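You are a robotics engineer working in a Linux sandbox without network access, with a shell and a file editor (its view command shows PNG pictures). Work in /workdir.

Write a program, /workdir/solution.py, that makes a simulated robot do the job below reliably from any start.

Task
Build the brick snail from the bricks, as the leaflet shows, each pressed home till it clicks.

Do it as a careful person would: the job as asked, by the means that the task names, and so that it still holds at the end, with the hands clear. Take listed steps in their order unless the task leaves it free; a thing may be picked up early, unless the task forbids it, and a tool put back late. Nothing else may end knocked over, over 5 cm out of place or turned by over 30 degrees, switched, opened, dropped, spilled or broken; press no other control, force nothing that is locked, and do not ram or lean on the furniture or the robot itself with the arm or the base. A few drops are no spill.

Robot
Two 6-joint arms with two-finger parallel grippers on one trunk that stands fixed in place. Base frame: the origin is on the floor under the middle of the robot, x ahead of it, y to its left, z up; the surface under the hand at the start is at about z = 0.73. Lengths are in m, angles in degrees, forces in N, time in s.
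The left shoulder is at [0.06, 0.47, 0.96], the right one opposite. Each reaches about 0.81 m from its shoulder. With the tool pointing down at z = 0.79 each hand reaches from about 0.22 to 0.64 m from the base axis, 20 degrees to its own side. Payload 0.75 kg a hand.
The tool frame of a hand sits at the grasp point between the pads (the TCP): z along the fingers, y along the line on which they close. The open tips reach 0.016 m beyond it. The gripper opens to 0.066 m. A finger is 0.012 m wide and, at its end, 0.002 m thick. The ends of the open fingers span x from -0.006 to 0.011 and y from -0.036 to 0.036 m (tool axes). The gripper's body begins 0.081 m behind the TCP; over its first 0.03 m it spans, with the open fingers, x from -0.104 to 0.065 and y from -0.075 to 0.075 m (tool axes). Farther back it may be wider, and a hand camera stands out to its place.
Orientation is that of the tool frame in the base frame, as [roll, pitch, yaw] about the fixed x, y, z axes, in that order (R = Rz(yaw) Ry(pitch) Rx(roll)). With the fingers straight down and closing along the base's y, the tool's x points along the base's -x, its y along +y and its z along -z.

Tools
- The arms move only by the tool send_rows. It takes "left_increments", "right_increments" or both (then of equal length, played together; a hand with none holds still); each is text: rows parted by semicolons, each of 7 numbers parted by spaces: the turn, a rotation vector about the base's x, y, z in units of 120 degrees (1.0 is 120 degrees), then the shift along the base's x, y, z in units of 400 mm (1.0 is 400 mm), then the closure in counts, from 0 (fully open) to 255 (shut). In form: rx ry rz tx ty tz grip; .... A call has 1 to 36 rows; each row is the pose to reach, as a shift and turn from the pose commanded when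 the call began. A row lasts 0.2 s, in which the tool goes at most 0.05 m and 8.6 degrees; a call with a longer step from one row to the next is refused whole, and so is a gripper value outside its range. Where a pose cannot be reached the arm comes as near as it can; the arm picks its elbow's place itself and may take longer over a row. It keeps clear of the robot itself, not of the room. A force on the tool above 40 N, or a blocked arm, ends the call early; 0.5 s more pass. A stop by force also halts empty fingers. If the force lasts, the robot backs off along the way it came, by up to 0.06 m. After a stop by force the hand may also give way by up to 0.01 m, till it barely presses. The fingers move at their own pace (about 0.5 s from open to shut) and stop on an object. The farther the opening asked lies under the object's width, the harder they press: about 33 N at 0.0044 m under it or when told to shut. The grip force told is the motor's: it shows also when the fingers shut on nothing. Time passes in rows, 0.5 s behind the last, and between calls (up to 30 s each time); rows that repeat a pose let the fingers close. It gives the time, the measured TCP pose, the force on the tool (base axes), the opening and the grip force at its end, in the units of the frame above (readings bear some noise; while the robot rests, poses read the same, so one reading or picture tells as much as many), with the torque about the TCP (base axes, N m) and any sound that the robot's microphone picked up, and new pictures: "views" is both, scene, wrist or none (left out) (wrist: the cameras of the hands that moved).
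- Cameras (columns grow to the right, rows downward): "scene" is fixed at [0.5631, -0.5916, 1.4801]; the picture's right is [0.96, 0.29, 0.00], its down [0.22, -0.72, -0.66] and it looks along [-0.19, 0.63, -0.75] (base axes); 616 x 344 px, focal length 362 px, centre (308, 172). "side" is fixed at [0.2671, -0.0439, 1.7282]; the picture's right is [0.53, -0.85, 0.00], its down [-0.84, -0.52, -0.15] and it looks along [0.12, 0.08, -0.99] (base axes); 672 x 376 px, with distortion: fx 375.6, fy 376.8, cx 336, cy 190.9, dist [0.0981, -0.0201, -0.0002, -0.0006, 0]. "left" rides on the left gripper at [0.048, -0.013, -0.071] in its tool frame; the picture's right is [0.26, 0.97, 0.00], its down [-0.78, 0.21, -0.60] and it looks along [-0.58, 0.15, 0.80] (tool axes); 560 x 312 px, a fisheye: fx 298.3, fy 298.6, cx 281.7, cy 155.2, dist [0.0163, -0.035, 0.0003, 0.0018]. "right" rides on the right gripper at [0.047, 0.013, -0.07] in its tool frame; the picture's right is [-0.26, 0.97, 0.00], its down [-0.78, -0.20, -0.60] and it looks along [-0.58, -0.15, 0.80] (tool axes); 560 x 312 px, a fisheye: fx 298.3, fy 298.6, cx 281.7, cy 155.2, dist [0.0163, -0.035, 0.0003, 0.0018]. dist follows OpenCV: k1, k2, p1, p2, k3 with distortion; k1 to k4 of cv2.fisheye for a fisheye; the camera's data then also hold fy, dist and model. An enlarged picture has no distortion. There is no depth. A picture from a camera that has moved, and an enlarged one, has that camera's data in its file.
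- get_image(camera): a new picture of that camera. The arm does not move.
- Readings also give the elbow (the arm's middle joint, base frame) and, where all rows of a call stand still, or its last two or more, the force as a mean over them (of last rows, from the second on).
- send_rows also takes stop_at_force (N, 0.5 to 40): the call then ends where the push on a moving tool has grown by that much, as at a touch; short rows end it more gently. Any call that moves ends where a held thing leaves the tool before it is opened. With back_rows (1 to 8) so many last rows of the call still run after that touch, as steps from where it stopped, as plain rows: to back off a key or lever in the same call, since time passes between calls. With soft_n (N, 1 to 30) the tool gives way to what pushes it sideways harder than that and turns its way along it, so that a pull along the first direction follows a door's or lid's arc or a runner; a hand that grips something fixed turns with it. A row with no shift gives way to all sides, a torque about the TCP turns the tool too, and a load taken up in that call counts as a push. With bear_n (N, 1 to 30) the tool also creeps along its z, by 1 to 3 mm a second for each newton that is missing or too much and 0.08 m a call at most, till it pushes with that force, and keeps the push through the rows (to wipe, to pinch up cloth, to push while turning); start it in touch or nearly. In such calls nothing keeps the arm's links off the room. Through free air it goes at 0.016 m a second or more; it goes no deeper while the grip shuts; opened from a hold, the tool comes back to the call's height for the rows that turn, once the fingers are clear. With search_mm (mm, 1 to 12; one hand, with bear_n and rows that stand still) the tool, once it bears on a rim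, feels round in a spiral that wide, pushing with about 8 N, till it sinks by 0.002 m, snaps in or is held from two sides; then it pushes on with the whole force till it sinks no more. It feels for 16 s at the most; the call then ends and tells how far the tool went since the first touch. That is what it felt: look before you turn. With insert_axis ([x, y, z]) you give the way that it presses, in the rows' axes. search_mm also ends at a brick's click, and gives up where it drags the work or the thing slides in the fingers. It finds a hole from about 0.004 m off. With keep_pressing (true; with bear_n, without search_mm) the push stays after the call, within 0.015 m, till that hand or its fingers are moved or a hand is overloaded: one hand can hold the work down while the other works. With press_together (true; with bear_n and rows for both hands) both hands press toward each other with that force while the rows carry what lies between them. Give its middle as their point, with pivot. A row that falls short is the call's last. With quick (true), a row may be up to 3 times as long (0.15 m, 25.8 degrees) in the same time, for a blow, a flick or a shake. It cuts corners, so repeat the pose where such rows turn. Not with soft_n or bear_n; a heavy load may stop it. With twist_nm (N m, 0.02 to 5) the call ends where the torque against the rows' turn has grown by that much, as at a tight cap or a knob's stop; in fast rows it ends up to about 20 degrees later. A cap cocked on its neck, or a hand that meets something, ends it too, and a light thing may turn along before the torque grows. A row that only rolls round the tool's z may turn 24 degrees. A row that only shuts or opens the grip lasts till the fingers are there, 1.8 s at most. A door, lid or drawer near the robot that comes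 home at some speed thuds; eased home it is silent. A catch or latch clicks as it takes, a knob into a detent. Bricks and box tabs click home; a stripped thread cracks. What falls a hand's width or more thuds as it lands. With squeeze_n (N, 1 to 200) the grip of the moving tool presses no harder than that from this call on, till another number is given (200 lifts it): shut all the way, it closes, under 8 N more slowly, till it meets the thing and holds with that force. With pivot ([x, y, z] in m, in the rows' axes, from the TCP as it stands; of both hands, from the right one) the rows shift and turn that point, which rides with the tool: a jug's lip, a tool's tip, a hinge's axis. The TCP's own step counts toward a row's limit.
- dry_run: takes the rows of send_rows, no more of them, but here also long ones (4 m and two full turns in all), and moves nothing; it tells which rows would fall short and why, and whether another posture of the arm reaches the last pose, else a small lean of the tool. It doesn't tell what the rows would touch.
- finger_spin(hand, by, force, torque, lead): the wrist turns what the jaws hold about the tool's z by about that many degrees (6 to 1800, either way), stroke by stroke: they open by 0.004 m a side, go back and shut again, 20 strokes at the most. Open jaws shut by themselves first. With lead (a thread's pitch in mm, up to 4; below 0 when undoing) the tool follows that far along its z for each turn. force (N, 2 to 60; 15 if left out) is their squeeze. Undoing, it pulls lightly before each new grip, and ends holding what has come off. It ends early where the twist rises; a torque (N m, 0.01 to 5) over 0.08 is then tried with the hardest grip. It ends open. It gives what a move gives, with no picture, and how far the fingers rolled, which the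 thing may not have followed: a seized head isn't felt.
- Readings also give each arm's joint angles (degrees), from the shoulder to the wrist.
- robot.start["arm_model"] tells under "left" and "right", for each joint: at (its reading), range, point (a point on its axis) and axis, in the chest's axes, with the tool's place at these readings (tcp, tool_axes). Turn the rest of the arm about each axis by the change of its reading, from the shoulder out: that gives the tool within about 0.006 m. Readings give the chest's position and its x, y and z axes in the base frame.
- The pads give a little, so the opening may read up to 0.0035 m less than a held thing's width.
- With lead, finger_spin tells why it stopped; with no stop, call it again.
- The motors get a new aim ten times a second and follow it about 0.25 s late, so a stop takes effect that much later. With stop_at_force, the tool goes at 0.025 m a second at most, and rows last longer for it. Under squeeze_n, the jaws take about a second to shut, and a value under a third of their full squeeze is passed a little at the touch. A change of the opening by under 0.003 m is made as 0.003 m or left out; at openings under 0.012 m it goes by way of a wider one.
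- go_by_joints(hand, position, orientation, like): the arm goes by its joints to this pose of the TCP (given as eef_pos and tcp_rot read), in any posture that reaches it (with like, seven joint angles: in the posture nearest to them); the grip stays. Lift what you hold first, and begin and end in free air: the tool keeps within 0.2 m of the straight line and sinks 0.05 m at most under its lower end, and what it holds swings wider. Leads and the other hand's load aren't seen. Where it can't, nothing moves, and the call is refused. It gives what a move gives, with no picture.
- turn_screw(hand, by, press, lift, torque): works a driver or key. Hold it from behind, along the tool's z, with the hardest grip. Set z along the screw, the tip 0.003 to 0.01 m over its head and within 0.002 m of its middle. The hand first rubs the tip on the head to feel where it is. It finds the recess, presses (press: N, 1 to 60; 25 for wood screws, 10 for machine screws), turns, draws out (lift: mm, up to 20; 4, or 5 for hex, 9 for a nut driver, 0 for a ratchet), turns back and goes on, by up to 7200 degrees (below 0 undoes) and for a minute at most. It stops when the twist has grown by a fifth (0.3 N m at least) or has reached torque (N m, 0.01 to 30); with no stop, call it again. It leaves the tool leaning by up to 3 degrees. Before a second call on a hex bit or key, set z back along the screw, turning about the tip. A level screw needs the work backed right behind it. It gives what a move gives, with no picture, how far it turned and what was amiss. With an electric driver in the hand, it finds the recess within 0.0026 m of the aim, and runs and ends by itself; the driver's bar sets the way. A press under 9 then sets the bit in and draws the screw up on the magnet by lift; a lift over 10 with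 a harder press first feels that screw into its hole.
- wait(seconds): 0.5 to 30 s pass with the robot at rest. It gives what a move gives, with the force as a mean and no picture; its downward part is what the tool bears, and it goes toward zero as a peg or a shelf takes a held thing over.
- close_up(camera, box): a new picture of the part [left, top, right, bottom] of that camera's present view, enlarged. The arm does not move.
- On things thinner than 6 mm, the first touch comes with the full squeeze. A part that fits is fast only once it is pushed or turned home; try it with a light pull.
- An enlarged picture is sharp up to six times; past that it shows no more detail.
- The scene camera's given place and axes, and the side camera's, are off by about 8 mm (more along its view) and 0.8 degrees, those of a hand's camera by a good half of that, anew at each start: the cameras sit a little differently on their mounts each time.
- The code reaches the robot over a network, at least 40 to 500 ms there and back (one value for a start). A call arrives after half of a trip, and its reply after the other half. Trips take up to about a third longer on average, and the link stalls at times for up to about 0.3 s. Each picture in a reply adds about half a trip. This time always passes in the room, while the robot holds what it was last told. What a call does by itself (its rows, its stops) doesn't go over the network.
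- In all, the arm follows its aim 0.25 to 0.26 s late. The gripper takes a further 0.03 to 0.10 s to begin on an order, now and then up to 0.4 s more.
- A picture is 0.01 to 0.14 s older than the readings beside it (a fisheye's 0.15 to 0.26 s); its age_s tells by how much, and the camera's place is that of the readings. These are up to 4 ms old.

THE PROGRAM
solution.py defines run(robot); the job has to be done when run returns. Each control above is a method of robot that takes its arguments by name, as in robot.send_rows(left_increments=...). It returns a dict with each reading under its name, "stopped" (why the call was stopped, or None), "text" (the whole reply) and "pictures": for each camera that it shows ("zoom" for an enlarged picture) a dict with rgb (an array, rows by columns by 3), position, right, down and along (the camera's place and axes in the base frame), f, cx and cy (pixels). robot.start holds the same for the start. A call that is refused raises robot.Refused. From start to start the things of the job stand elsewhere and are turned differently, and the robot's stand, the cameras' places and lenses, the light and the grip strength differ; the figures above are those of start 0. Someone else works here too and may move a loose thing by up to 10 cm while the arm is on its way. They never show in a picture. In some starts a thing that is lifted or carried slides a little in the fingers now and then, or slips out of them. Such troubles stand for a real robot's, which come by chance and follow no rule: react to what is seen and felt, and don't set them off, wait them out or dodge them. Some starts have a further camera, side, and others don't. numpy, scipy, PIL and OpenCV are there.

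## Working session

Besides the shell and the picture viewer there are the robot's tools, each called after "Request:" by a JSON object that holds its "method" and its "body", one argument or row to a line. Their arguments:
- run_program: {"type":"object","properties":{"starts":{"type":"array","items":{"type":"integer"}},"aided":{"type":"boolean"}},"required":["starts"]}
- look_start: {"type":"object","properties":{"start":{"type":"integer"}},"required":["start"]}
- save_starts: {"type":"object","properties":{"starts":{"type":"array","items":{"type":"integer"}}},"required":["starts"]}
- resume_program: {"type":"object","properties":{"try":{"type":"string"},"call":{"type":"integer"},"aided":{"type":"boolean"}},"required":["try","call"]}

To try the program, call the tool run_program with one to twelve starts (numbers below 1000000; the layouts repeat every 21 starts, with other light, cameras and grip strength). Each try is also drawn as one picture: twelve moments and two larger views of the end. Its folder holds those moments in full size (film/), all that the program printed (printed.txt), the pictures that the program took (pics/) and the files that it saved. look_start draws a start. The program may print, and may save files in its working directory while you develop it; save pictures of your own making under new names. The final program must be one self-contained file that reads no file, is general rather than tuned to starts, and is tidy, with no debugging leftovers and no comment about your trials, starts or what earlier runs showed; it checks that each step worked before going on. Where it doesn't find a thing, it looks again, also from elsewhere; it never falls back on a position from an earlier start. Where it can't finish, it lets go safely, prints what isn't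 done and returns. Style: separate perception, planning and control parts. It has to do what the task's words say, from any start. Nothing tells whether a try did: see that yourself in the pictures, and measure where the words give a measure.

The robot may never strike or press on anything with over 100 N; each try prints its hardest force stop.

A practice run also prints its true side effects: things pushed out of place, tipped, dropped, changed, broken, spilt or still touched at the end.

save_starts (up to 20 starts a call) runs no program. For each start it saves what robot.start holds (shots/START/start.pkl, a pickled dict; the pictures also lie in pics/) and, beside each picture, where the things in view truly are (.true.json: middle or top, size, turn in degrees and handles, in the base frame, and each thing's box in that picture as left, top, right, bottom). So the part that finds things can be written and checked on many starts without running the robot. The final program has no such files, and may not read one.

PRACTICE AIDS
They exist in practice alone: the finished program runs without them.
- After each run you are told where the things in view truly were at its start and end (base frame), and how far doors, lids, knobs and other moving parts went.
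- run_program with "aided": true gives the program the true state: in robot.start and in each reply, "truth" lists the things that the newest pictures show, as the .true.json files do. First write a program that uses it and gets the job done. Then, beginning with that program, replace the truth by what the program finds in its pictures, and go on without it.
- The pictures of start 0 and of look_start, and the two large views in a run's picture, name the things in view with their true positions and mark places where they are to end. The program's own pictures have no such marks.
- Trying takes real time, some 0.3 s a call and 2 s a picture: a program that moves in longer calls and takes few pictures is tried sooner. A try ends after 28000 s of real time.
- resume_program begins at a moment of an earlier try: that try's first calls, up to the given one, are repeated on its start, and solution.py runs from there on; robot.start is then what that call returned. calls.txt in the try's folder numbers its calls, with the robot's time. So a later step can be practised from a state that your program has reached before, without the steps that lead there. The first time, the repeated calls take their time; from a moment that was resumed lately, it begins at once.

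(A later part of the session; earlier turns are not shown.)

Request:
{"method": "run_program", "body": {
  "starts": [42,43,45,46,47,48,50,52,53,54,56,57],
  "aided": true
}}

```text
start 42: the program ran to its end; ended at 48 s after 38 calls; force stops 0; side effects: none; picture: runs/027_start42/film.png
truly, at the start (base frame, m): green base plate middle [0.526, -0.086, 0.735], turned -90.0 degrees; yellow two-by-two sloped brick middle [0.374, -0.221, 0.742], turned 52.0 degrees; yellow two-by-four brick middle [0.514, 0.12, 0.742], turned 5.0 degrees; yellow two-by-four brick middle [0.453, -0.264, 0.742], turned 176.0 degrees; red two-by-three brick middle [0.534, 0.247, 0.742], turned 137.0 degrees; white two-by-three brick middle [0.438, -0.324, 0.742], turned -167.0 degrees; yellow two-by-two brick middle [0.401, 0.247, 0.742], turned -29.0 degrees; white two-by-two brick middle [0.35, -0.019, 0.742], turned 149.0 degrees; blue two-by-four brick middle [0.63, -0.118, 0.742], turned 132.0 degrees; red two-by-two sloped brick middle [0.42, 0.108, 0.742], turned -55.0 degrees; white two-by-two brick middle [0.401, -0.11, 0.742], turned -165.0 degrees; red two-by-two sloped brick middle [0.444, 0.343, 0.742], turned 46.0 degrees; yellow two-by-three brick middle [0.704, 0.254, 0.742], turned 5.0 degrees; black round brick middle [0.606, 0.13, 0.742], turned 20.0 degrees; black round brick middle [0.478, 0.046, 0.742], turned 173.0 degrees; sticker middle [0.481, 0.425, 0.805], turned -90.0 degrees
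truly, at the end (base frame, m): green base plate middle [0.526, -0.086, 0.735], turned -90.0 degrees; yellow two-by-two sloped brick middle [0.374, -0.221, 0.742], turned 52.0 degrees; yellow two-by-four brick middle [0.514, 0.12, 0.742], turned 5.0 degrees; yellow two-by-four brick middle [0.453, -0.264, 0.742], turned 176.0 degrees; red two-by-three brick middle [0.534, 0.247, 0.742], turned 137.0 degrees; white two-by-three brick middle [0.438, -0.324, 0.742], turned -167.0 degrees; yellow two-by-two brick middle [0.401, 0.247, 0.742], turned -29.0 degrees; white two-by-two brick middle [0.35, -0.019, 0.742], turned 149.0 degrees; blue two-by-four brick middle [0.63, -0.118, 0.742], turned 132.0 degrees; red two-by-two sloped brick middle [0.42, 0.108, 0.742], turned -55.0 degrees; white two-by-two brick middle [0.401, -0.11, 0.742], turned -165.0 degrees; red two-by-two sloped brick middle [0.444, 0.343, 0.742], turned 46.0 degrees; yellow two-by-three brick middle [0.704, 0.254, 0.742], turned 5.0 degrees; black round brick middle [0.606, 0.13, 0.742], turned 20.0 degrees; black round brick middle [0.478, 0.046, 0.742], turned 173.0 degrees; gift box front wall middle [0.326, 0.73, 0.731], turned to 0.0 degrees (shut 90.0, open 0.0)
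truly, parts that move: gift box front wall turns from 90 (shut) to 0 (open) degrees: 0 at the start, 0 to 0 on the way, 0 at the end
side 11
scene 8

start 43: the program ran to its end; ended at 63 s after 36 calls; force stops 0; side effects: none; picture: runs/027_start43/film.png
truly, at the start (base frame, m): green base plate middle [0.568, -0.123, 0.735], turned 92.0 degrees; yellow two-by-two sloped brick middle [0.662, -0.291, 0.742], turned 77.0 degrees; yellow two-by-four brick middle [0.668, -0.082, 0.742], turned -105.0 degrees; yellow two-by-four brick middle [0.43, -0.187, 0.742], turned 171.0 degrees; red two-by-three brick middle [0.489, 0.082, 0.742], turned -102.0 degrees; white two-by-three brick middle [0.362, -0.398, 0.742], turned -130.0 degrees; yellow two-by-two brick middle [0.405, 0.152, 0.742], turned -26.0 degrees; white two-by-two brick middle [0.466, -0.08, 0.742], turned 76.0 degrees; blue two-by-four brick middle [0.504, -0.38, 0.742], turned -96.0 degrees; red two-by-two sloped brick middle [0.593, -0.261, 0.742], turned 100.0 degrees; white two-by-two brick middle [0.66, -0.364, 0.742], turned 121.0 degrees; red two-by-two sloped brick middle [0.676, 0.225, 0.742], turned -43.0 degrees; yellow two-by-three brick middle [0.394, -0.093, 0.742], turned 119.0 degrees; black round brick middle [0.526, 0.19, 0.742], turned 80.0 degrees; black round brick middle [0.466, 0.019, 0.742], turned -179.0 degrees; sticker middle [0.531, 0.325, 0.805], turned -90.0 degrees
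truly, at the end (base frame, m): green base plate middle [0.568, -0.123, 0.735], turned 92.0 degrees; yellow two-by-two sloped brick middle [0.662, -0.291, 0.742], turned 77.0 degrees; yellow two-by-four brick middle [0.668, -0.082, 0.742], turned -105.0 degrees; yellow two-by-four brick middle [0.43, -0.187, 0.742], turned 171.0 degrees; red two-by-three brick middle [0.489, 0.082, 0.742], turned -102.0 degrees; white two-by-three brick middle [0.362, -0.398, 0.742], turned -130.0 degrees; yellow two-by-two brick middle [0.405, 0.152, 0.742], turned -26.0 degrees; white two-by-two brick middle [0.466, -0.08, 0.742], turned 76.0 degrees; blue two-by-four brick middle [0.504, -0.38, 0.742], turned -96.0 degrees; red two-by-two sloped brick middle [0.593, -0.261, 0.742], turned 100.0 degrees; white two-by-two brick middle [0.66, -0.364, 0.742], turned 121.0 degrees; red two-by-two sloped brick middle [0.676, 0.225, 0.742], turned -43.0 degrees; yellow two-by-three brick middle [0.394, -0.093, 0.742], turned 119.0 degrees; black round brick middle [0.526, 0.19, 0.742], turned 80.0 degrees; black round brick middle [0.466, 0.019, 0.742], turned -179.0 degrees; gift box front wall middle [0.376, 0.63, 0.731], turned to 0.0 degrees (shut 90.0, open 0.0)
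truly, parts that move: gift box right front ear turns from 90 (shut) to 0 (open) degrees: -0 at the start, -0 to -0 on the way, -0 at the end; gift box front wall turns from 90 (shut) to 0 (open) degrees: 0 at the start, 0 to 0 on the way, 0 at the end
side 9
scene 8

start 45: the program ran to its end; ended at 59 s after 38 calls; force stops 0; side effects: none; picture: runs/027_start45/film.png
truly, at the start (base frame, m): green base plate middle [0.522, 0.095, 0.735], turned -103.0 degrees; yellow two-by-two sloped brick middle [0.446, -0.209, 0.742], turned 150.0 degrees; yellow two-by-four brick middle [0.305, 0.237, 0.742], turned -2.0 degrees; yellow two-by-four brick middle [0.288, -0.066, 0.742], turned -57.0 degrees; red two-by-three brick middle [0.312, 0.176, 0.742], turned -71.0 degrees; white two-by-three brick middle [0.261, -0.212, 0.742], turned 31.0 degrees; yellow two-by-two brick middle [0.612, 0.256, 0.742], turned -157.0 degrees; white two-by-two brick middle [0.442, 0.289, 0.742], turned 110.0 degrees; blue two-by-four brick middle [0.364, -0.168, 0.742], turned -161.0 degrees; red two-by-two sloped brick middle [0.508, -0.284, 0.742], turned 68.0 degrees; white two-by-two brick middle [0.404, -0.066, 0.742], turned -26.0 degrees; red two-by-two sloped brick middle [0.308, 0.293, 0.742], turned -166.0 degrees; yellow two-by-three brick middle [0.399, 0.073, 0.742], turned -169.0 degrees; black round brick middle [0.361, 0.01, 0.742], turned -18.0 degrees; black round brick middle [0.26, 0.317, 0.742], turned 57.0 degrees; sticker middle [0.431, 0.475, 0.805], turned -90.0 degrees
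truly, at the end (base frame, m): green base plate middle [0.522, 0.095, 0.735], turned -103.0 degrees; yellow two-by-two sloped brick middle [0.446, -0.209, 0.742], turned 150.0 degrees; yellow two-by-four brick middle [0.305, 0.237, 0.742], turned -2.0 degrees; yellow two-by-four brick middle [0.288, -0.066, 0.742], turned -57.0 degrees; red two-by-three brick middle [0.312, 0.176, 0.742], turned -71.0 degrees; white two-by-three brick middle [0.261, -0.212, 0.742], turned 31.0 degrees; yellow two-by-two brick middle [0.612, 0.256, 0.742], turned -157.0 degrees; white two-by-two brick middle [0.442, 0.289, 0.742], turned 110.0 degrees; blue two-by-four brick middle [0.364, -0.168, 0.742], turned -161.0 degrees; red two-by-two sloped brick middle [0.508, -0.284, 0.742], turned 68.0 degrees; white two-by-two brick middle [0.404, -0.066, 0.742], turned -26.0 degrees; red two-by-two sloped brick middle [0.308, 0.293, 0.742], turned -166.0 degrees; yellow two-by-three brick middle [0.399, 0.073, 0.742], turned -169.0 degrees; black round brick middle [0.361, 0.01, 0.742], turned -18.0 degrees; black round brick middle [0.26, 0.317, 0.742], turned 57.0 degrees; gift box right front ear middle [0.277, 0.67, 0.731], turned to -0.0 degrees (shut 90.0, open 0.0)
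truly, parts that move: gift box right front ear turns from 90 (shut) to 0 (open) degrees: -0 at the start, -0 to -0 on the way, -0 at the end
side 12
scene 7

start 46: the program ran to its end; ended at 55 s after 37 calls; force stops 0; side effects: none; picture: runs/027_start46/film.png
truly, at the start (base frame, m): green base plate middle [0.376, 0.054, 0.735], turned -174.0 degrees; yellow two-by-two sloped brick middle [0.56, -0.191, 0.742], turned 169.0 degrees; yellow two-by-four brick middle [0.285, 0.218, 0.742], turned -114.0 degrees; yellow two-by-four brick middle [0.467, -0.167, 0.742], turned -63.0 degrees; red two-by-three brick middle [0.436, 0.179, 0.742], turned 162.0 degrees; white two-by-three brick middle [0.469, -0.379, 0.742], turned -157.0 degrees; yellow two-by-two brick middle [0.401, 0.256, 0.742], turned -135.0 degrees; white two-by-two brick middle [0.475, -0.057, 0.742], turned 38.0 degrees; blue two-by-four brick middle [0.528, -0.289, 0.742], turned 101.0 degrees; red two-by-two sloped brick middle [0.299, -0.051, 0.742], turned 9.0 degrees; white two-by-two brick middle [0.429, -0.317, 0.742], turned -57.0 degrees; red two-by-two sloped brick middle [0.59, 0.178, 0.742], turned -174.0 degrees; yellow two-by-three brick middle [0.537, 0.017, 0.742], turned 61.0 degrees; black round brick middle [0.357, -0.068, 0.742], turned -45.0 degrees; black round brick middle [0.389, -0.128, 0.742], turned 82.0 degrees; sticker middle [0.431, 0.375, 0.805], turned -90.0 degrees
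truly, at the end (base frame, m): green base plate middle [0.376, 0.054, 0.735], turned -174.0 degrees; yellow two-by-two sloped brick middle [0.56, -0.191, 0.742], turned 169.0 degrees; yellow two-by-four brick middle [0.285, 0.218, 0.742], turned -114.0 degrees; yellow two-by-four brick middle [0.467, -0.167, 0.742], turned -63.0 degrees; red two-by-three brick middle [0.436, 0.179, 0.742], turned 162.0 degrees; white two-by-three brick middle [0.469, -0.379, 0.742], turned -157.0 degrees; yellow two-by-two brick middle [0.401, 0.256, 0.742], turned -135.0 degrees; white two-by-two brick middle [0.475, -0.057, 0.742], turned 38.0 degrees; blue two-by-four brick middle [0.528, -0.289, 0.742], turned 101.0 degrees; red two-by-two sloped brick middle [0.299, -0.051, 0.742], turned 9.0 degrees; white two-by-two brick middle [0.429, -0.317, 0.742], turned -57.0 degrees; red two-by-two sloped brick middle [0.59, 0.178, 0.742], turned -174.0 degrees; yellow two-by-three brick middle [0.537, 0.017, 0.742], turned 61.0 degrees; black round brick middle [0.357, -0.068, 0.742], turned -45.0 degrees; black round brick middle [0.389, -0.128, 0.742], turned 82.0 degrees; gift box front wall middle [0.276, 0.68, 0.731], turned to 0.0 degrees (shut 90.0, open 0.0)
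truly, parts that move: gift box front wall turns from 90 (shut) to 0 (open) degrees: 0 at the start, 0 to 0 on the way, 0 at the end
side 10
scene 8

start 47: the program ran to its end; ended at 47 s after 33 calls; force stops 0; side effects: none; picture: runs/027_start47/film.png
truly, at the start (base frame, m): green base plate middle [0.447, -0.08, 0.735], turned 90.0 degrees; yellow two-by-two sloped brick middle [0.416, -0.264, 0.742], turned 160.0 degrees; yellow two-by-four brick middle [0.393, 0.084, 0.742], turned 41.0 degrees; yellow two-by-four brick middle [0.539, -0.129, 0.742], turned -70.0 degrees; red two-by-three brick middle [0.479, 0.137, 0.742], turned 156.0 degrees; white two-by-three brick middle [0.331, -0.015, 0.742], turned 13.0 degrees; yellow two-by-two brick middle [0.295, 0.163, 0.742], turned -163.0 degrees; white two-by-two brick middle [0.579, 0.122, 0.742], turned -103.0 degrees; blue two-by-four brick middle [0.326, -0.181, 0.742], turned 58.0 degrees; red two-by-two sloped brick middle [0.502, -0.23, 0.742], turned -106.0 degrees; white two-by-two brick middle [0.322, -0.262, 0.742], turned 163.0 degrees; red two-by-two sloped brick middle [0.425, 0.204, 0.742], turned -75.0 degrees; yellow two-by-three brick middle [0.351, 0.267, 0.742], turned 55.0 degrees; black round brick middle [0.272, 0.078, 0.742], turned 85.0 degrees; black round brick middle [0.475, 0.045, 0.742], turned -95.0 degrees; sticker middle [0.431, 0.375, 0.805], turned -90.0 degrees
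truly, at the end (base frame, m): green base plate middle [0.447, -0.08, 0.735], turned 90.0 degrees; yellow two-by-two sloped brick middle [0.416, -0.264, 0.742], turned 160.0 degrees; yellow two-by-four brick middle [0.393, 0.084, 0.742], turned 41.0 degrees; yellow two-by-four brick middle [0.539, -0.129, 0.742], turned -70.0 degrees; red two-by-three brick middle [0.479, 0.137, 0.742], turned 156.0 degrees; white two-by-three brick middle [0.331, -0.015, 0.742], turned 13.0 degrees; yellow two-by-two brick middle [0.295, 0.163, 0.742], turned -163.0 degrees; white two-by-two brick middle [0.579, 0.122, 0.742], turned -103.0 degrees; blue two-by-four brick middle [0.326, -0.181, 0.742], turned 58.0 degrees; red two-by-two sloped brick middle [0.502, -0.23, 0.742], turned -106.0 degrees; white two-by-two brick middle [0.322, -0.262, 0.742], turned 163.0 degrees; red two-by-two sloped brick middle [0.425, 0.204, 0.742], turned -75.0 degrees; yellow two-by-three brick middle [0.351, 0.267, 0.742], turned 55.0 degrees; black round brick middle [0.272, 0.078, 0.742], turned 85.0 degrees; black round brick middle [0.475, 0.045, 0.742], turned -95.0 degrees; gift box front wall middle [0.276, 0.68, 0.731], turned to 0.0 degrees (shut 90.0, open 0.0)
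truly, parts that move: gift box front wall turns from 90 (shut) to 0 (open) degrees: 0 at the start, 0 to 0 on the way, 0 at the end
side 7
scene 7

start 48: the program ran to its end; ended at 61 s after 42 calls; force stops 0; side effects: none; picture: runs/027_start48/film.png
truly, at the start (base frame, m): green base plate middle [0.381, -0.056, 0.735], turned 100.0 degrees; yellow two-by-two sloped brick middle [0.495, -0.076, 0.742], turned 85.0 degrees; yellow two-by-four brick middle [0.544, 0.161, 0.742], turned -85.0 degrees; yellow two-by-four brick middle [0.509, -0.185, 0.742], turned 110.0 degrees; red two-by-three brick middle [0.252, 0.104, 0.742], turned 93.0 degrees; white two-by-three brick middle [0.32, -0.261, 0.742], turned 125.0 degrees; yellow two-by-two brick middle [0.286, 0.27, 0.742], turned 24.0 degrees; white two-by-two brick middle [0.368, 0.102, 0.742], turned 63.0 degrees; blue two-by-four brick middle [0.228, -0.233, 0.742], turned 34.0 degrees; red two-by-two sloped brick middle [0.39, -0.213, 0.742], turned 95.0 degrees; white two-by-two brick middle [0.251, -0.311, 0.742], turned 26.0 degrees; red two-by-two sloped brick middle [0.374, 0.164, 0.742], turned -60.0 degrees; yellow two-by-three brick middle [0.407, 0.3, 0.742], turned -5.0 degrees; black round brick middle [0.259, 0.368, 0.742], turned 141.0 degrees; black round brick middle [0.253, -0.03, 0.742], turned 122.0 degrees; sticker middle [0.381, 0.425, 0.805], turned -90.0 degrees
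truly, at the end (base frame, m): green base plate middle [0.381, -0.056, 0.735], turned 100.0 degrees; yellow two-by-two sloped brick middle [0.495, -0.076, 0.742], turned 85.0 degrees; yellow two-by-four brick middle [0.544, 0.161, 0.742], turned -85.0 degrees; yellow two-by-four brick middle [0.509, -0.185, 0.742], turned 110.0 degrees; red two-by-three brick middle [0.252, 0.104, 0.742], turned 93.0 degrees; white two-by-three brick middle [0.32, -0.261, 0.742], turned 125.0 degrees; yellow two-by-two brick middle [0.286, 0.27, 0.742], turned 24.0 degrees; white two-by-two brick middle [0.368, 0.102, 0.742], turned 63.0 degrees; blue two-by-four brick middle [0.228, -0.233, 0.742], turned 34.0 degrees; red two-by-two sloped brick middle [0.39, -0.213, 0.742], turned 95.0 degrees; white two-by-two brick middle [0.251, -0.311, 0.742], turned 26.0 degrees; red two-by-two sloped brick middle [0.374, 0.164, 0.742], turned -60.0 degrees; yellow two-by-three brick middle [0.407, 0.3, 0.742], turned -5.0 degrees; black round brick middle [0.259, 0.368, 0.742], turned 141.0 degrees; black round brick middle [0.253, -0.03, 0.742], turned 122.0 degrees; gift box front wall middle [0.226, 0.73, 0.731], turned to 0.0 degrees (shut 90.0, open 0.0)
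truly, parts that move: gift box front wall turns from 90 (shut) to 0 (open) degrees: 0 at the start, 0 to 0 on the way, 0 at the end
side 13
scene 10

start 50: the program ran to its end; ended at 54 s after 39 calls; force stops 0; side effects: none; picture: runs/027_start50/film.png
truly, at the start (base frame, m): green base plate middle [0.424, -0.16, 0.735], turned -93.0 degrees; yellow two-by-two sloped brick middle [0.252, -0.399, 0.742], turned -126.0 degrees; yellow two-by-four brick middle [0.259, -0.186, 0.742], turned 82.0 degrees; yellow two-by-four brick middle [0.533, -0.301, 0.742], turned -61.0 degrees; red two-by-three brick middle [0.405, 0.122, 0.742], turned 34.0 degrees; white two-by-three brick middle [0.37, -0.43, 0.742], turned -36.0 degrees; yellow two-by-two brick middle [0.528, -0.066, 0.742], turned 86.0 degrees; white two-by-two brick middle [0.544, -0.009, 0.742], turned -36.0 degrees; blue two-by-four brick middle [0.293, -0.289, 0.742], turned 147.0 degrees; red two-by-two sloped brick middle [0.289, -0.09, 0.742], turned -73.0 degrees; white two-by-two brick middle [0.323, -0.214, 0.742], turned -65.0 degrees; red two-by-two sloped brick middle [0.246, -0.026, 0.742], turned 92.0 degrees; yellow two-by-three brick middle [0.614, 0.107, 0.742], turned 37.0 degrees; black round brick middle [0.272, 0.055, 0.742], turned -81.0 degrees; black round brick middle [0.541, 0.083, 0.742], turned -65.0 degrees; sticker middle [0.381, 0.275, 0.805], turned -90.0 degrees
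truly, at the end (base frame, m): green base plate middle [0.424, -0.16, 0.735], turned -93.0 degrees; yellow two-by-two sloped brick middle [0.252, -0.399, 0.742], turned -126.0 degrees; yellow two-by-four brick middle [0.259, -0.186, 0.742], turned 82.0 degrees; yellow two-by-four brick middle [0.533, -0.301, 0.742], turned -61.0 degrees; red two-by-three brick middle [0.405, 0.122, 0.742], turned 34.0 degrees; white two-by-three brick middle [0.37, -0.43, 0.742], turned -36.0 degrees; yellow two-by-two brick middle [0.528, -0.066, 0.742], turned 86.0 degrees; white two-by-two brick middle [0.544, -0.009, 0.742], turned -36.0 degrees; blue two-by-four brick middle [0.293, -0.289, 0.742], turned 147.0 degrees; red two-by-two sloped brick middle [0.289, -0.09, 0.742], turned -73.0 degrees; white two-by-two brick middle [0.323, -0.214, 0.742], turned -65.0 degrees; red two-by-two sloped brick middle [0.246, -0.026, 0.742], turned 92.0 degrees; yellow two-by-three brick middle [0.614, 0.107, 0.742], turned 37.0 degrees; black round brick middle [0.272, 0.055, 0.742], turned -81.0 degrees; black round brick middle [0.541, 0.083, 0.742], turned -65.0 degrees; gift box left front ear middle [0.227, 0.69, 0.731], turned to -0.0 degrees (shut 90.0, open 0.0)
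truly, parts that move: gift box left front ear turns from 90 (shut) to 0 (open) degrees: -0 at the start, -0 to -0 on the way, -0 at the end; gift box right back ear turns from 90 (shut) to 0 (open) degrees: 0 at the start, 0 to 0 on the way, 0 at the end
side 12
scene 8

start 52: the program ran to its end; ended at 50 s after 36 calls; force stops 0; side effects: none; picture: runs/027_start52/film.png
truly, at the start (base frame, m): green base plate middle [0.36, -0.075, 0.735], turned -84.0 degrees; yellow two-by-two sloped brick middle [0.473, -0.109, 0.742], turned -15.0 degrees; yellow two-by-four brick middle [0.514, 0.079, 0.742], turned -151.0 degrees; yellow two-by-four brick middle [0.284, -0.292, 0.742], turned -48.0 degrees; red two-by-three brick middle [0.326, 0.122, 0.742], turned -169.0 degrees; white two-by-three brick middle [0.543, -0.245, 0.742], turned 129.0 degrees; yellow two-by-two brick middle [0.544, -0.029, 0.742], turned -89.0 degrees; white two-by-two brick middle [0.405, 0.321, 0.742], turned 128.0 degrees; blue two-by-four brick middle [0.401, -0.23, 0.742], turned 78.0 degrees; red two-by-two sloped brick middle [0.538, -0.118, 0.742], turned -174.0 degrees; white two-by-two brick middle [0.464, -0.277, 0.742], turned -147.0 degrees; red two-by-two sloped brick middle [0.513, 0.168, 0.742], turned -111.0 degrees; yellow two-by-three brick middle [0.339, 0.222, 0.742], turned -69.0 degrees; black round brick middle [0.396, 0.235, 0.742], turned -158.0 degrees; black round brick middle [0.49, 0.295, 0.742], turned -104.0 degrees; dropper middle [0.557, -0.623, 0.788], turned -90.0 degrees
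truly, at the end (base frame, m): green base plate middle [0.36, -0.075, 0.735], turned -84.0 degrees; yellow two-by-two sloped brick middle [0.473, -0.109, 0.742], turned -15.0 degrees; yellow two-by-four brick middle [0.514, 0.079, 0.742], turned -151.0 degrees; yellow two-by-four brick middle [0.284, -0.292, 0.742], turned -48.0 degrees; red two-by-three brick middle [0.326, 0.122, 0.742], turned -169.0 degrees; white two-by-three brick middle [0.543, -0.245, 0.742], turned 129.0 degrees; yellow two-by-two brick middle [0.544, -0.029, 0.742], turned -89.0 degrees; white two-by-two brick middle [0.405, 0.321, 0.742], turned 128.0 degrees; blue two-by-four brick middle [0.401, -0.23, 0.742], turned 78.0 degrees; red two-by-two sloped brick middle [0.538, -0.118, 0.742], turned -174.0 degrees; white two-by-two brick middle [0.464, -0.277, 0.742], turned -147.0 degrees; red two-by-two sloped brick middle [0.513, 0.168, 0.742], turned -111.0 degrees; yellow two-by-three brick middle [0.339, 0.222, 0.742], turned -69.0 degrees; black round brick middle [0.396, 0.235, 0.742], turned -158.0 degrees; black round brick middle [0.49, 0.295, 0.742], turned -104.0 degrees; gift box right front ear middle [0.277, 0.62, 0.731], turned to -0.0 degrees (shut 90.0, open 0.0)
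truly, parts that move: gift box right front ear turns from 90 (shut) to 0 (open) degrees: -0 at the start, -0 to -0 on the way, -0 at the end
side 10
scene 7

start 53: the program ran to its end; ended at 57 s after 43 calls; force stops 0; side effects: none; picture: runs/027_start53/film.png
truly, at the start (base frame, m): green base plate middle [0.468, 0.063, 0.735], turned -120.0 degrees; yellow two-by-two sloped brick middle [0.541, -0.195, 0.742], turned -89.0 degrees; yellow two-by-four brick middle [0.296, 0.114, 0.742], turned -172.0 degrees; yellow two-by-four brick middle [0.434, -0.186, 0.742], turned -48.0 degrees; red two-by-three brick middle [0.314, 0.332, 0.742], turned 26.0 degrees; white two-by-three brick middle [0.21, -0.195, 0.742], turned -175.0 degrees; yellow two-by-two brick middle [0.288, 0.199, 0.742], turned 23.0 degrees; white two-by-two brick middle [0.257, 0.006, 0.742], turned -131.0 degrees; blue two-by-four brick middle [0.313, -0.168, 0.742], turned 151.0 degrees; red two-by-two sloped brick middle [0.225, -0.094, 0.742], turned -20.0 degrees; white two-by-two brick middle [0.438, -0.093, 0.742], turned 159.0 degrees; red two-by-two sloped brick middle [0.522, 0.29, 0.742], turned -28.0 degrees; yellow two-by-three brick middle [0.464, 0.33, 0.742], turned 90.0 degrees; black round brick middle [0.28, 0.06, 0.742], turned 116.0 degrees; black round brick middle [0.55, 0.226, 0.742], turned 55.0 degrees; sticker middle [0.381, 0.475, 0.805], turned -90.0 degrees
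truly, at the end (base frame, m): green base plate middle [0.468, 0.063, 0.735], turned -120.0 degrees; yellow two-by-two sloped brick middle [0.541, -0.195, 0.742], turned -89.0 degrees; yellow two-by-four brick middle [0.296, 0.114, 0.742], turned -172.0 degrees; yellow two-by-four brick middle [0.434, -0.186, 0.742], turned -48.0 degrees; red two-by-three brick middle [0.314, 0.332, 0.742], turned 26.0 degrees; white two-by-three brick middle [0.21, -0.195, 0.742], turned -175.0 degrees; yellow two-by-two brick middle [0.288, 0.199, 0.742], turned 23.0 degrees; white two-by-two brick middle [0.257, 0.006, 0.742], turned -131.0 degrees; blue two-by-four brick middle [0.313, -0.168, 0.742], turned 151.0 degrees; red two-by-two sloped brick middle [0.225, -0.094, 0.742], turned -20.0 degrees; white two-by-two brick middle [0.438, -0.093, 0.742], turned 159.0 degrees; red two-by-two sloped brick middle [0.522, 0.29, 0.742], turned -28.0 degrees; yellow two-by-three brick middle [0.464, 0.33, 0.742], turned 90.0 degrees; black round brick middle [0.28, 0.06, 0.742], turned 116.0 degrees; black round brick middle [0.55, 0.226, 0.742], turned 55.0 degrees; gift box right front ear middle [0.227, 0.67, 0.731], turned to -0.0 degrees (shut 90.0, open 0.0)
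truly, parts that move: gift box right front ear turns from 90 (shut) to 0 (open) degrees: -0 at the start, -0 to -0 on the way, -0 at the end
side 11
scene 13

start 54: the program ran to its end; ended at 52 s after 40 calls; force stops 0; side effects: none; picture: runs/027_start54/film.png
truly, at the start (base frame, m): green base plate middle [0.401, 0.105, 0.735], turned -69.0 degrees; yellow two-by-two sloped brick middle [0.336, -0.122, 0.742], turned 124.0 degrees; yellow two-by-four brick middle [0.363, 0.335, 0.742], turned 91.0 degrees; yellow two-by-four brick middle [0.324, -0.196, 0.742], turned -109.0 degrees; red two-by-three brick middle [0.265, 0.286, 0.742], turned -26.0 degrees; white two-by-three brick middle [0.647, -0.235, 0.742], turned -60.0 degrees; yellow two-by-two brick middle [0.281, 0.355, 0.742], turned -135.0 degrees; white two-by-two brick middle [0.543, 0.056, 0.742], turned 102.0 degrees; blue two-by-four brick middle [0.513, -0.14, 0.742], turned 126.0 degrees; red two-by-two sloped brick middle [0.531, -0.238, 0.742], turned -58.0 degrees; white two-by-two brick middle [0.27, -0.273, 0.742], turned -70.0 degrees; red two-by-two sloped brick middle [0.276, 0.119, 0.742], turned -75.0 degrees; yellow two-by-three brick middle [0.511, 0.27, 0.742], turned 22.0 degrees; black round brick middle [0.575, 0.186, 0.742], turned 137.0 degrees; black round brick middle [0.426, 0.322, 0.742], turned 4.0 degrees; sticker middle [0.431, 0.475, 0.805], turned -90.0 degrees
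truly, at the end (base frame, m): green base plate middle [0.401, 0.105, 0.735], turned -69.0 degrees; yellow two-by-two sloped brick middle [0.336, -0.122, 0.742], turned 124.0 degrees; yellow two-by-four brick middle [0.363, 0.335, 0.742], turned 91.0 degrees; yellow two-by-four brick middle [0.324, -0.196, 0.742], turned -109.0 degrees; red two-by-three brick middle [0.265, 0.286, 0.742], turned -26.0 degrees; white two-by-three brick middle [0.647, -0.235, 0.742], turned -60.0 degrees; yellow two-by-two brick middle [0.281, 0.355, 0.742], turned -135.0 degrees; white two-by-two brick middle [0.543, 0.056, 0.742], turned 102.0 degrees; blue two-by-four brick middle [0.513, -0.14, 0.742], turned 126.0 degrees; red two-by-two sloped brick middle [0.531, -0.238, 0.742], turned -58.0 degrees; white two-by-two brick middle [0.27, -0.273, 0.742], turned -70.0 degrees; red two-by-two sloped brick middle [0.276, 0.119, 0.742], turned -75.0 degrees; yellow two-by-three brick middle [0.511, 0.27, 0.742], turned 22.0 degrees; black round brick middle [0.575, 0.186, 0.742], turned 137.0 degrees; black round brick middle [0.426, 0.322, 0.742], turned 4.0 degrees; gift box right front ear middle [0.277, 0.67, 0.731], turned to -0.0 degrees (shut 90.0, open 0.0)
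truly, parts that move: gift box right front ear turns from 90 (shut) to 0 (open) degrees: -0 at the start, -0 to -0 on the way, -0 at the end
side 10
scene 11

start 56: the program ran to its end; ended at 53 s after 36 calls; force stops 0; side effects: none; picture: runs/027_start56/film.png
truly, at the start (base frame, m): green base plate middle [0.424, 0.111, 0.735], turned -102.0 degrees; yellow two-by-two sloped brick middle [0.428, -0.16, 0.742], turned -173.0 degrees; yellow two-by-four brick middle [0.298, 0.067, 0.742], turned 36.0 degrees; yellow two-by-four brick middle [0.364, -0.225, 0.742], turned 19.0 degrees; red two-by-three brick middle [0.384, 0.281, 0.742], turned 13.0 degrees; white two-by-three brick middle [0.39, -0.072, 0.742], turned -169.0 degrees; yellow two-by-two brick middle [0.275, 0.252, 0.742], turned 48.0 degrees; white two-by-two brick middle [0.268, -0.042, 0.742], turned -76.0 degrees; blue two-by-four brick middle [0.559, -0.251, 0.742], turned -14.0 degrees; red two-by-two sloped brick middle [0.578, -0.073, 0.742], turned -13.0 degrees; white two-by-two brick middle [0.281, -0.212, 0.742], turned 142.0 degrees; red two-by-two sloped brick middle [0.549, 0.081, 0.742], turned -74.0 degrees; yellow two-by-three brick middle [0.511, -0.088, 0.742], turned 72.0 degrees; black round brick middle [0.592, 0.179, 0.742], turned -130.0 degrees; black round brick middle [0.581, 0.012, 0.742], turned -128.0 degrees; sticker middle [0.431, 0.375, 0.805], turned -90.0 degrees
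truly, at the end (base frame, m): green base plate middle [0.424, 0.111, 0.735], turned -102.0 degrees; yellow two-by-two sloped brick middle [0.428, -0.16, 0.742], turned -173.0 degrees; yellow two-by-four brick middle [0.298, 0.067, 0.742], turned 36.0 degrees; yellow two-by-four brick middle [0.364, -0.225, 0.742], turned 19.0 degrees; red two-by-three brick middle [0.384, 0.281, 0.742], turned 13.0 degrees; white two-by-three brick middle [0.39, -0.072, 0.742], turned -169.0 degrees; yellow two-by-two brick middle [0.275, 0.252, 0.742], turned 48.0 degrees; white two-by-two brick middle [0.268, -0.042, 0.742], turned -76.0 degrees; blue two-by-four brick middle [0.559, -0.251, 0.742], turned -14.0 degrees; red two-by-two sloped brick middle [0.578, -0.073, 0.742], turned -13.0 degrees; white two-by-two brick middle [0.281, -0.212, 0.742], turned 142.0 degrees; red two-by-two sloped brick middle [0.549, 0.081, 0.742], turned -74.0 degrees; yellow two-by-three brick middle [0.511, -0.088, 0.742], turned 72.0 degrees; black round brick middle [0.592, 0.179, 0.742], turned -130.0 degrees; black round brick middle [0.581, 0.012, 0.742], turned -128.0 degrees; gift box front wall middle [0.276, 0.68, 0.731], turned to 0.0 degrees (shut 90.0, open 0.0)
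truly, parts that move: gift box front wall turns from 90 (shut) to 0 (open) degrees: 0 at the start, 0 to 0 on the way, 0 at the end
side 10
scene 7

start 57: the program ran to its end; ended at 48 s after 40 calls; force stops 0; side effects: none; picture: runs/027_start57/film.png
truly, at the start (base frame, m): green base plate middle [0.437, 0.003, 0.735], turned 96.0 degrees; yellow two-by-two sloped brick middle [0.527, -0.23, 0.742], turned -66.0 degrees; yellow two-by-four brick middle [0.332, 0.296, 0.742], turned 93.0 degrees; yellow two-by-four brick middle [0.496, 0.158, 0.742], turned 10.0 degrees; red two-by-three brick middle [0.274, 0.383, 0.742], turned -46.0 degrees; white two-by-three brick middle [0.532, -0.147, 0.742], turned -73.0 degrees; yellow two-by-two brick middle [0.477, 0.295, 0.742], turned 51.0 degrees; white two-by-two brick middle [0.538, 0.064, 0.742], turned 58.0 degrees; blue two-by-four brick middle [0.308, -0.124, 0.742], turned 99.0 degrees; red two-by-two sloped brick middle [0.383, -0.249, 0.742], turned 177.0 degrees; white two-by-two brick middle [0.392, -0.145, 0.742], turned 123.0 degrees; red two-by-two sloped brick middle [0.389, 0.329, 0.742], turned -65.0 degrees; yellow two-by-three brick middle [0.302, 0.166, 0.742], turned -82.0 degrees; black round brick middle [0.253, 0.017, 0.742], turned -54.0 degrees; black round brick middle [0.358, 0.173, 0.742], turned 178.0 degrees; sticker middle [0.431, 0.475, 0.805], turned -90.0 degrees
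truly, at the end (base frame, m): green base plate middle [0.437, 0.003, 0.735], turned 96.0 degrees; yellow two-by-two sloped brick middle [0.527, -0.23, 0.742], turned -66.0 degrees; yellow two-by-four brick middle [0.332, 0.296, 0.742], turned 93.0 degrees; yellow two-by-four brick middle [0.496, 0.158, 0.742], turned 10.0 degrees; red two-by-three brick middle [0.274, 0.383, 0.742], turned -46.0 degrees; white two-by-three brick middle [0.532, -0.147, 0.742], turned -73.0 degrees; yellow two-by-two brick middle [0.477, 0.295, 0.742], turned 51.0 degrees; white two-by-two brick middle [0.538, 0.064, 0.742], turned 58.0 degrees; blue two-by-four brick middle [0.308, -0.124, 0.742], turned 99.0 degrees; red two-by-two sloped brick middle [0.383, -0.249, 0.742], turned 177.0 degrees; white two-by-two brick middle [0.392, -0.145, 0.742], turned 123.0 degrees; red two-by-two sloped brick middle [0.389, 0.329, 0.742], turned -65.0 degrees; yellow two-by-three brick middle [0.302, 0.166, 0.742], turned -82.0 degrees; black round brick middle [0.253, 0.017, 0.742], turned -54.0 degrees; black round brick middle [0.358, 0.173, 0.742], turned 178.0 degrees; gift box right front ear middle [0.277, 0.67, 0.731], turned to -0.0 degrees (shut 90.0, open 0.0)
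truly, parts that move: gift box right front ear turns from 90 (shut) to 0 (open) degrees: -0 at the start, -0 to -0 on the way, -0 at the end
side 10
scene 11
```

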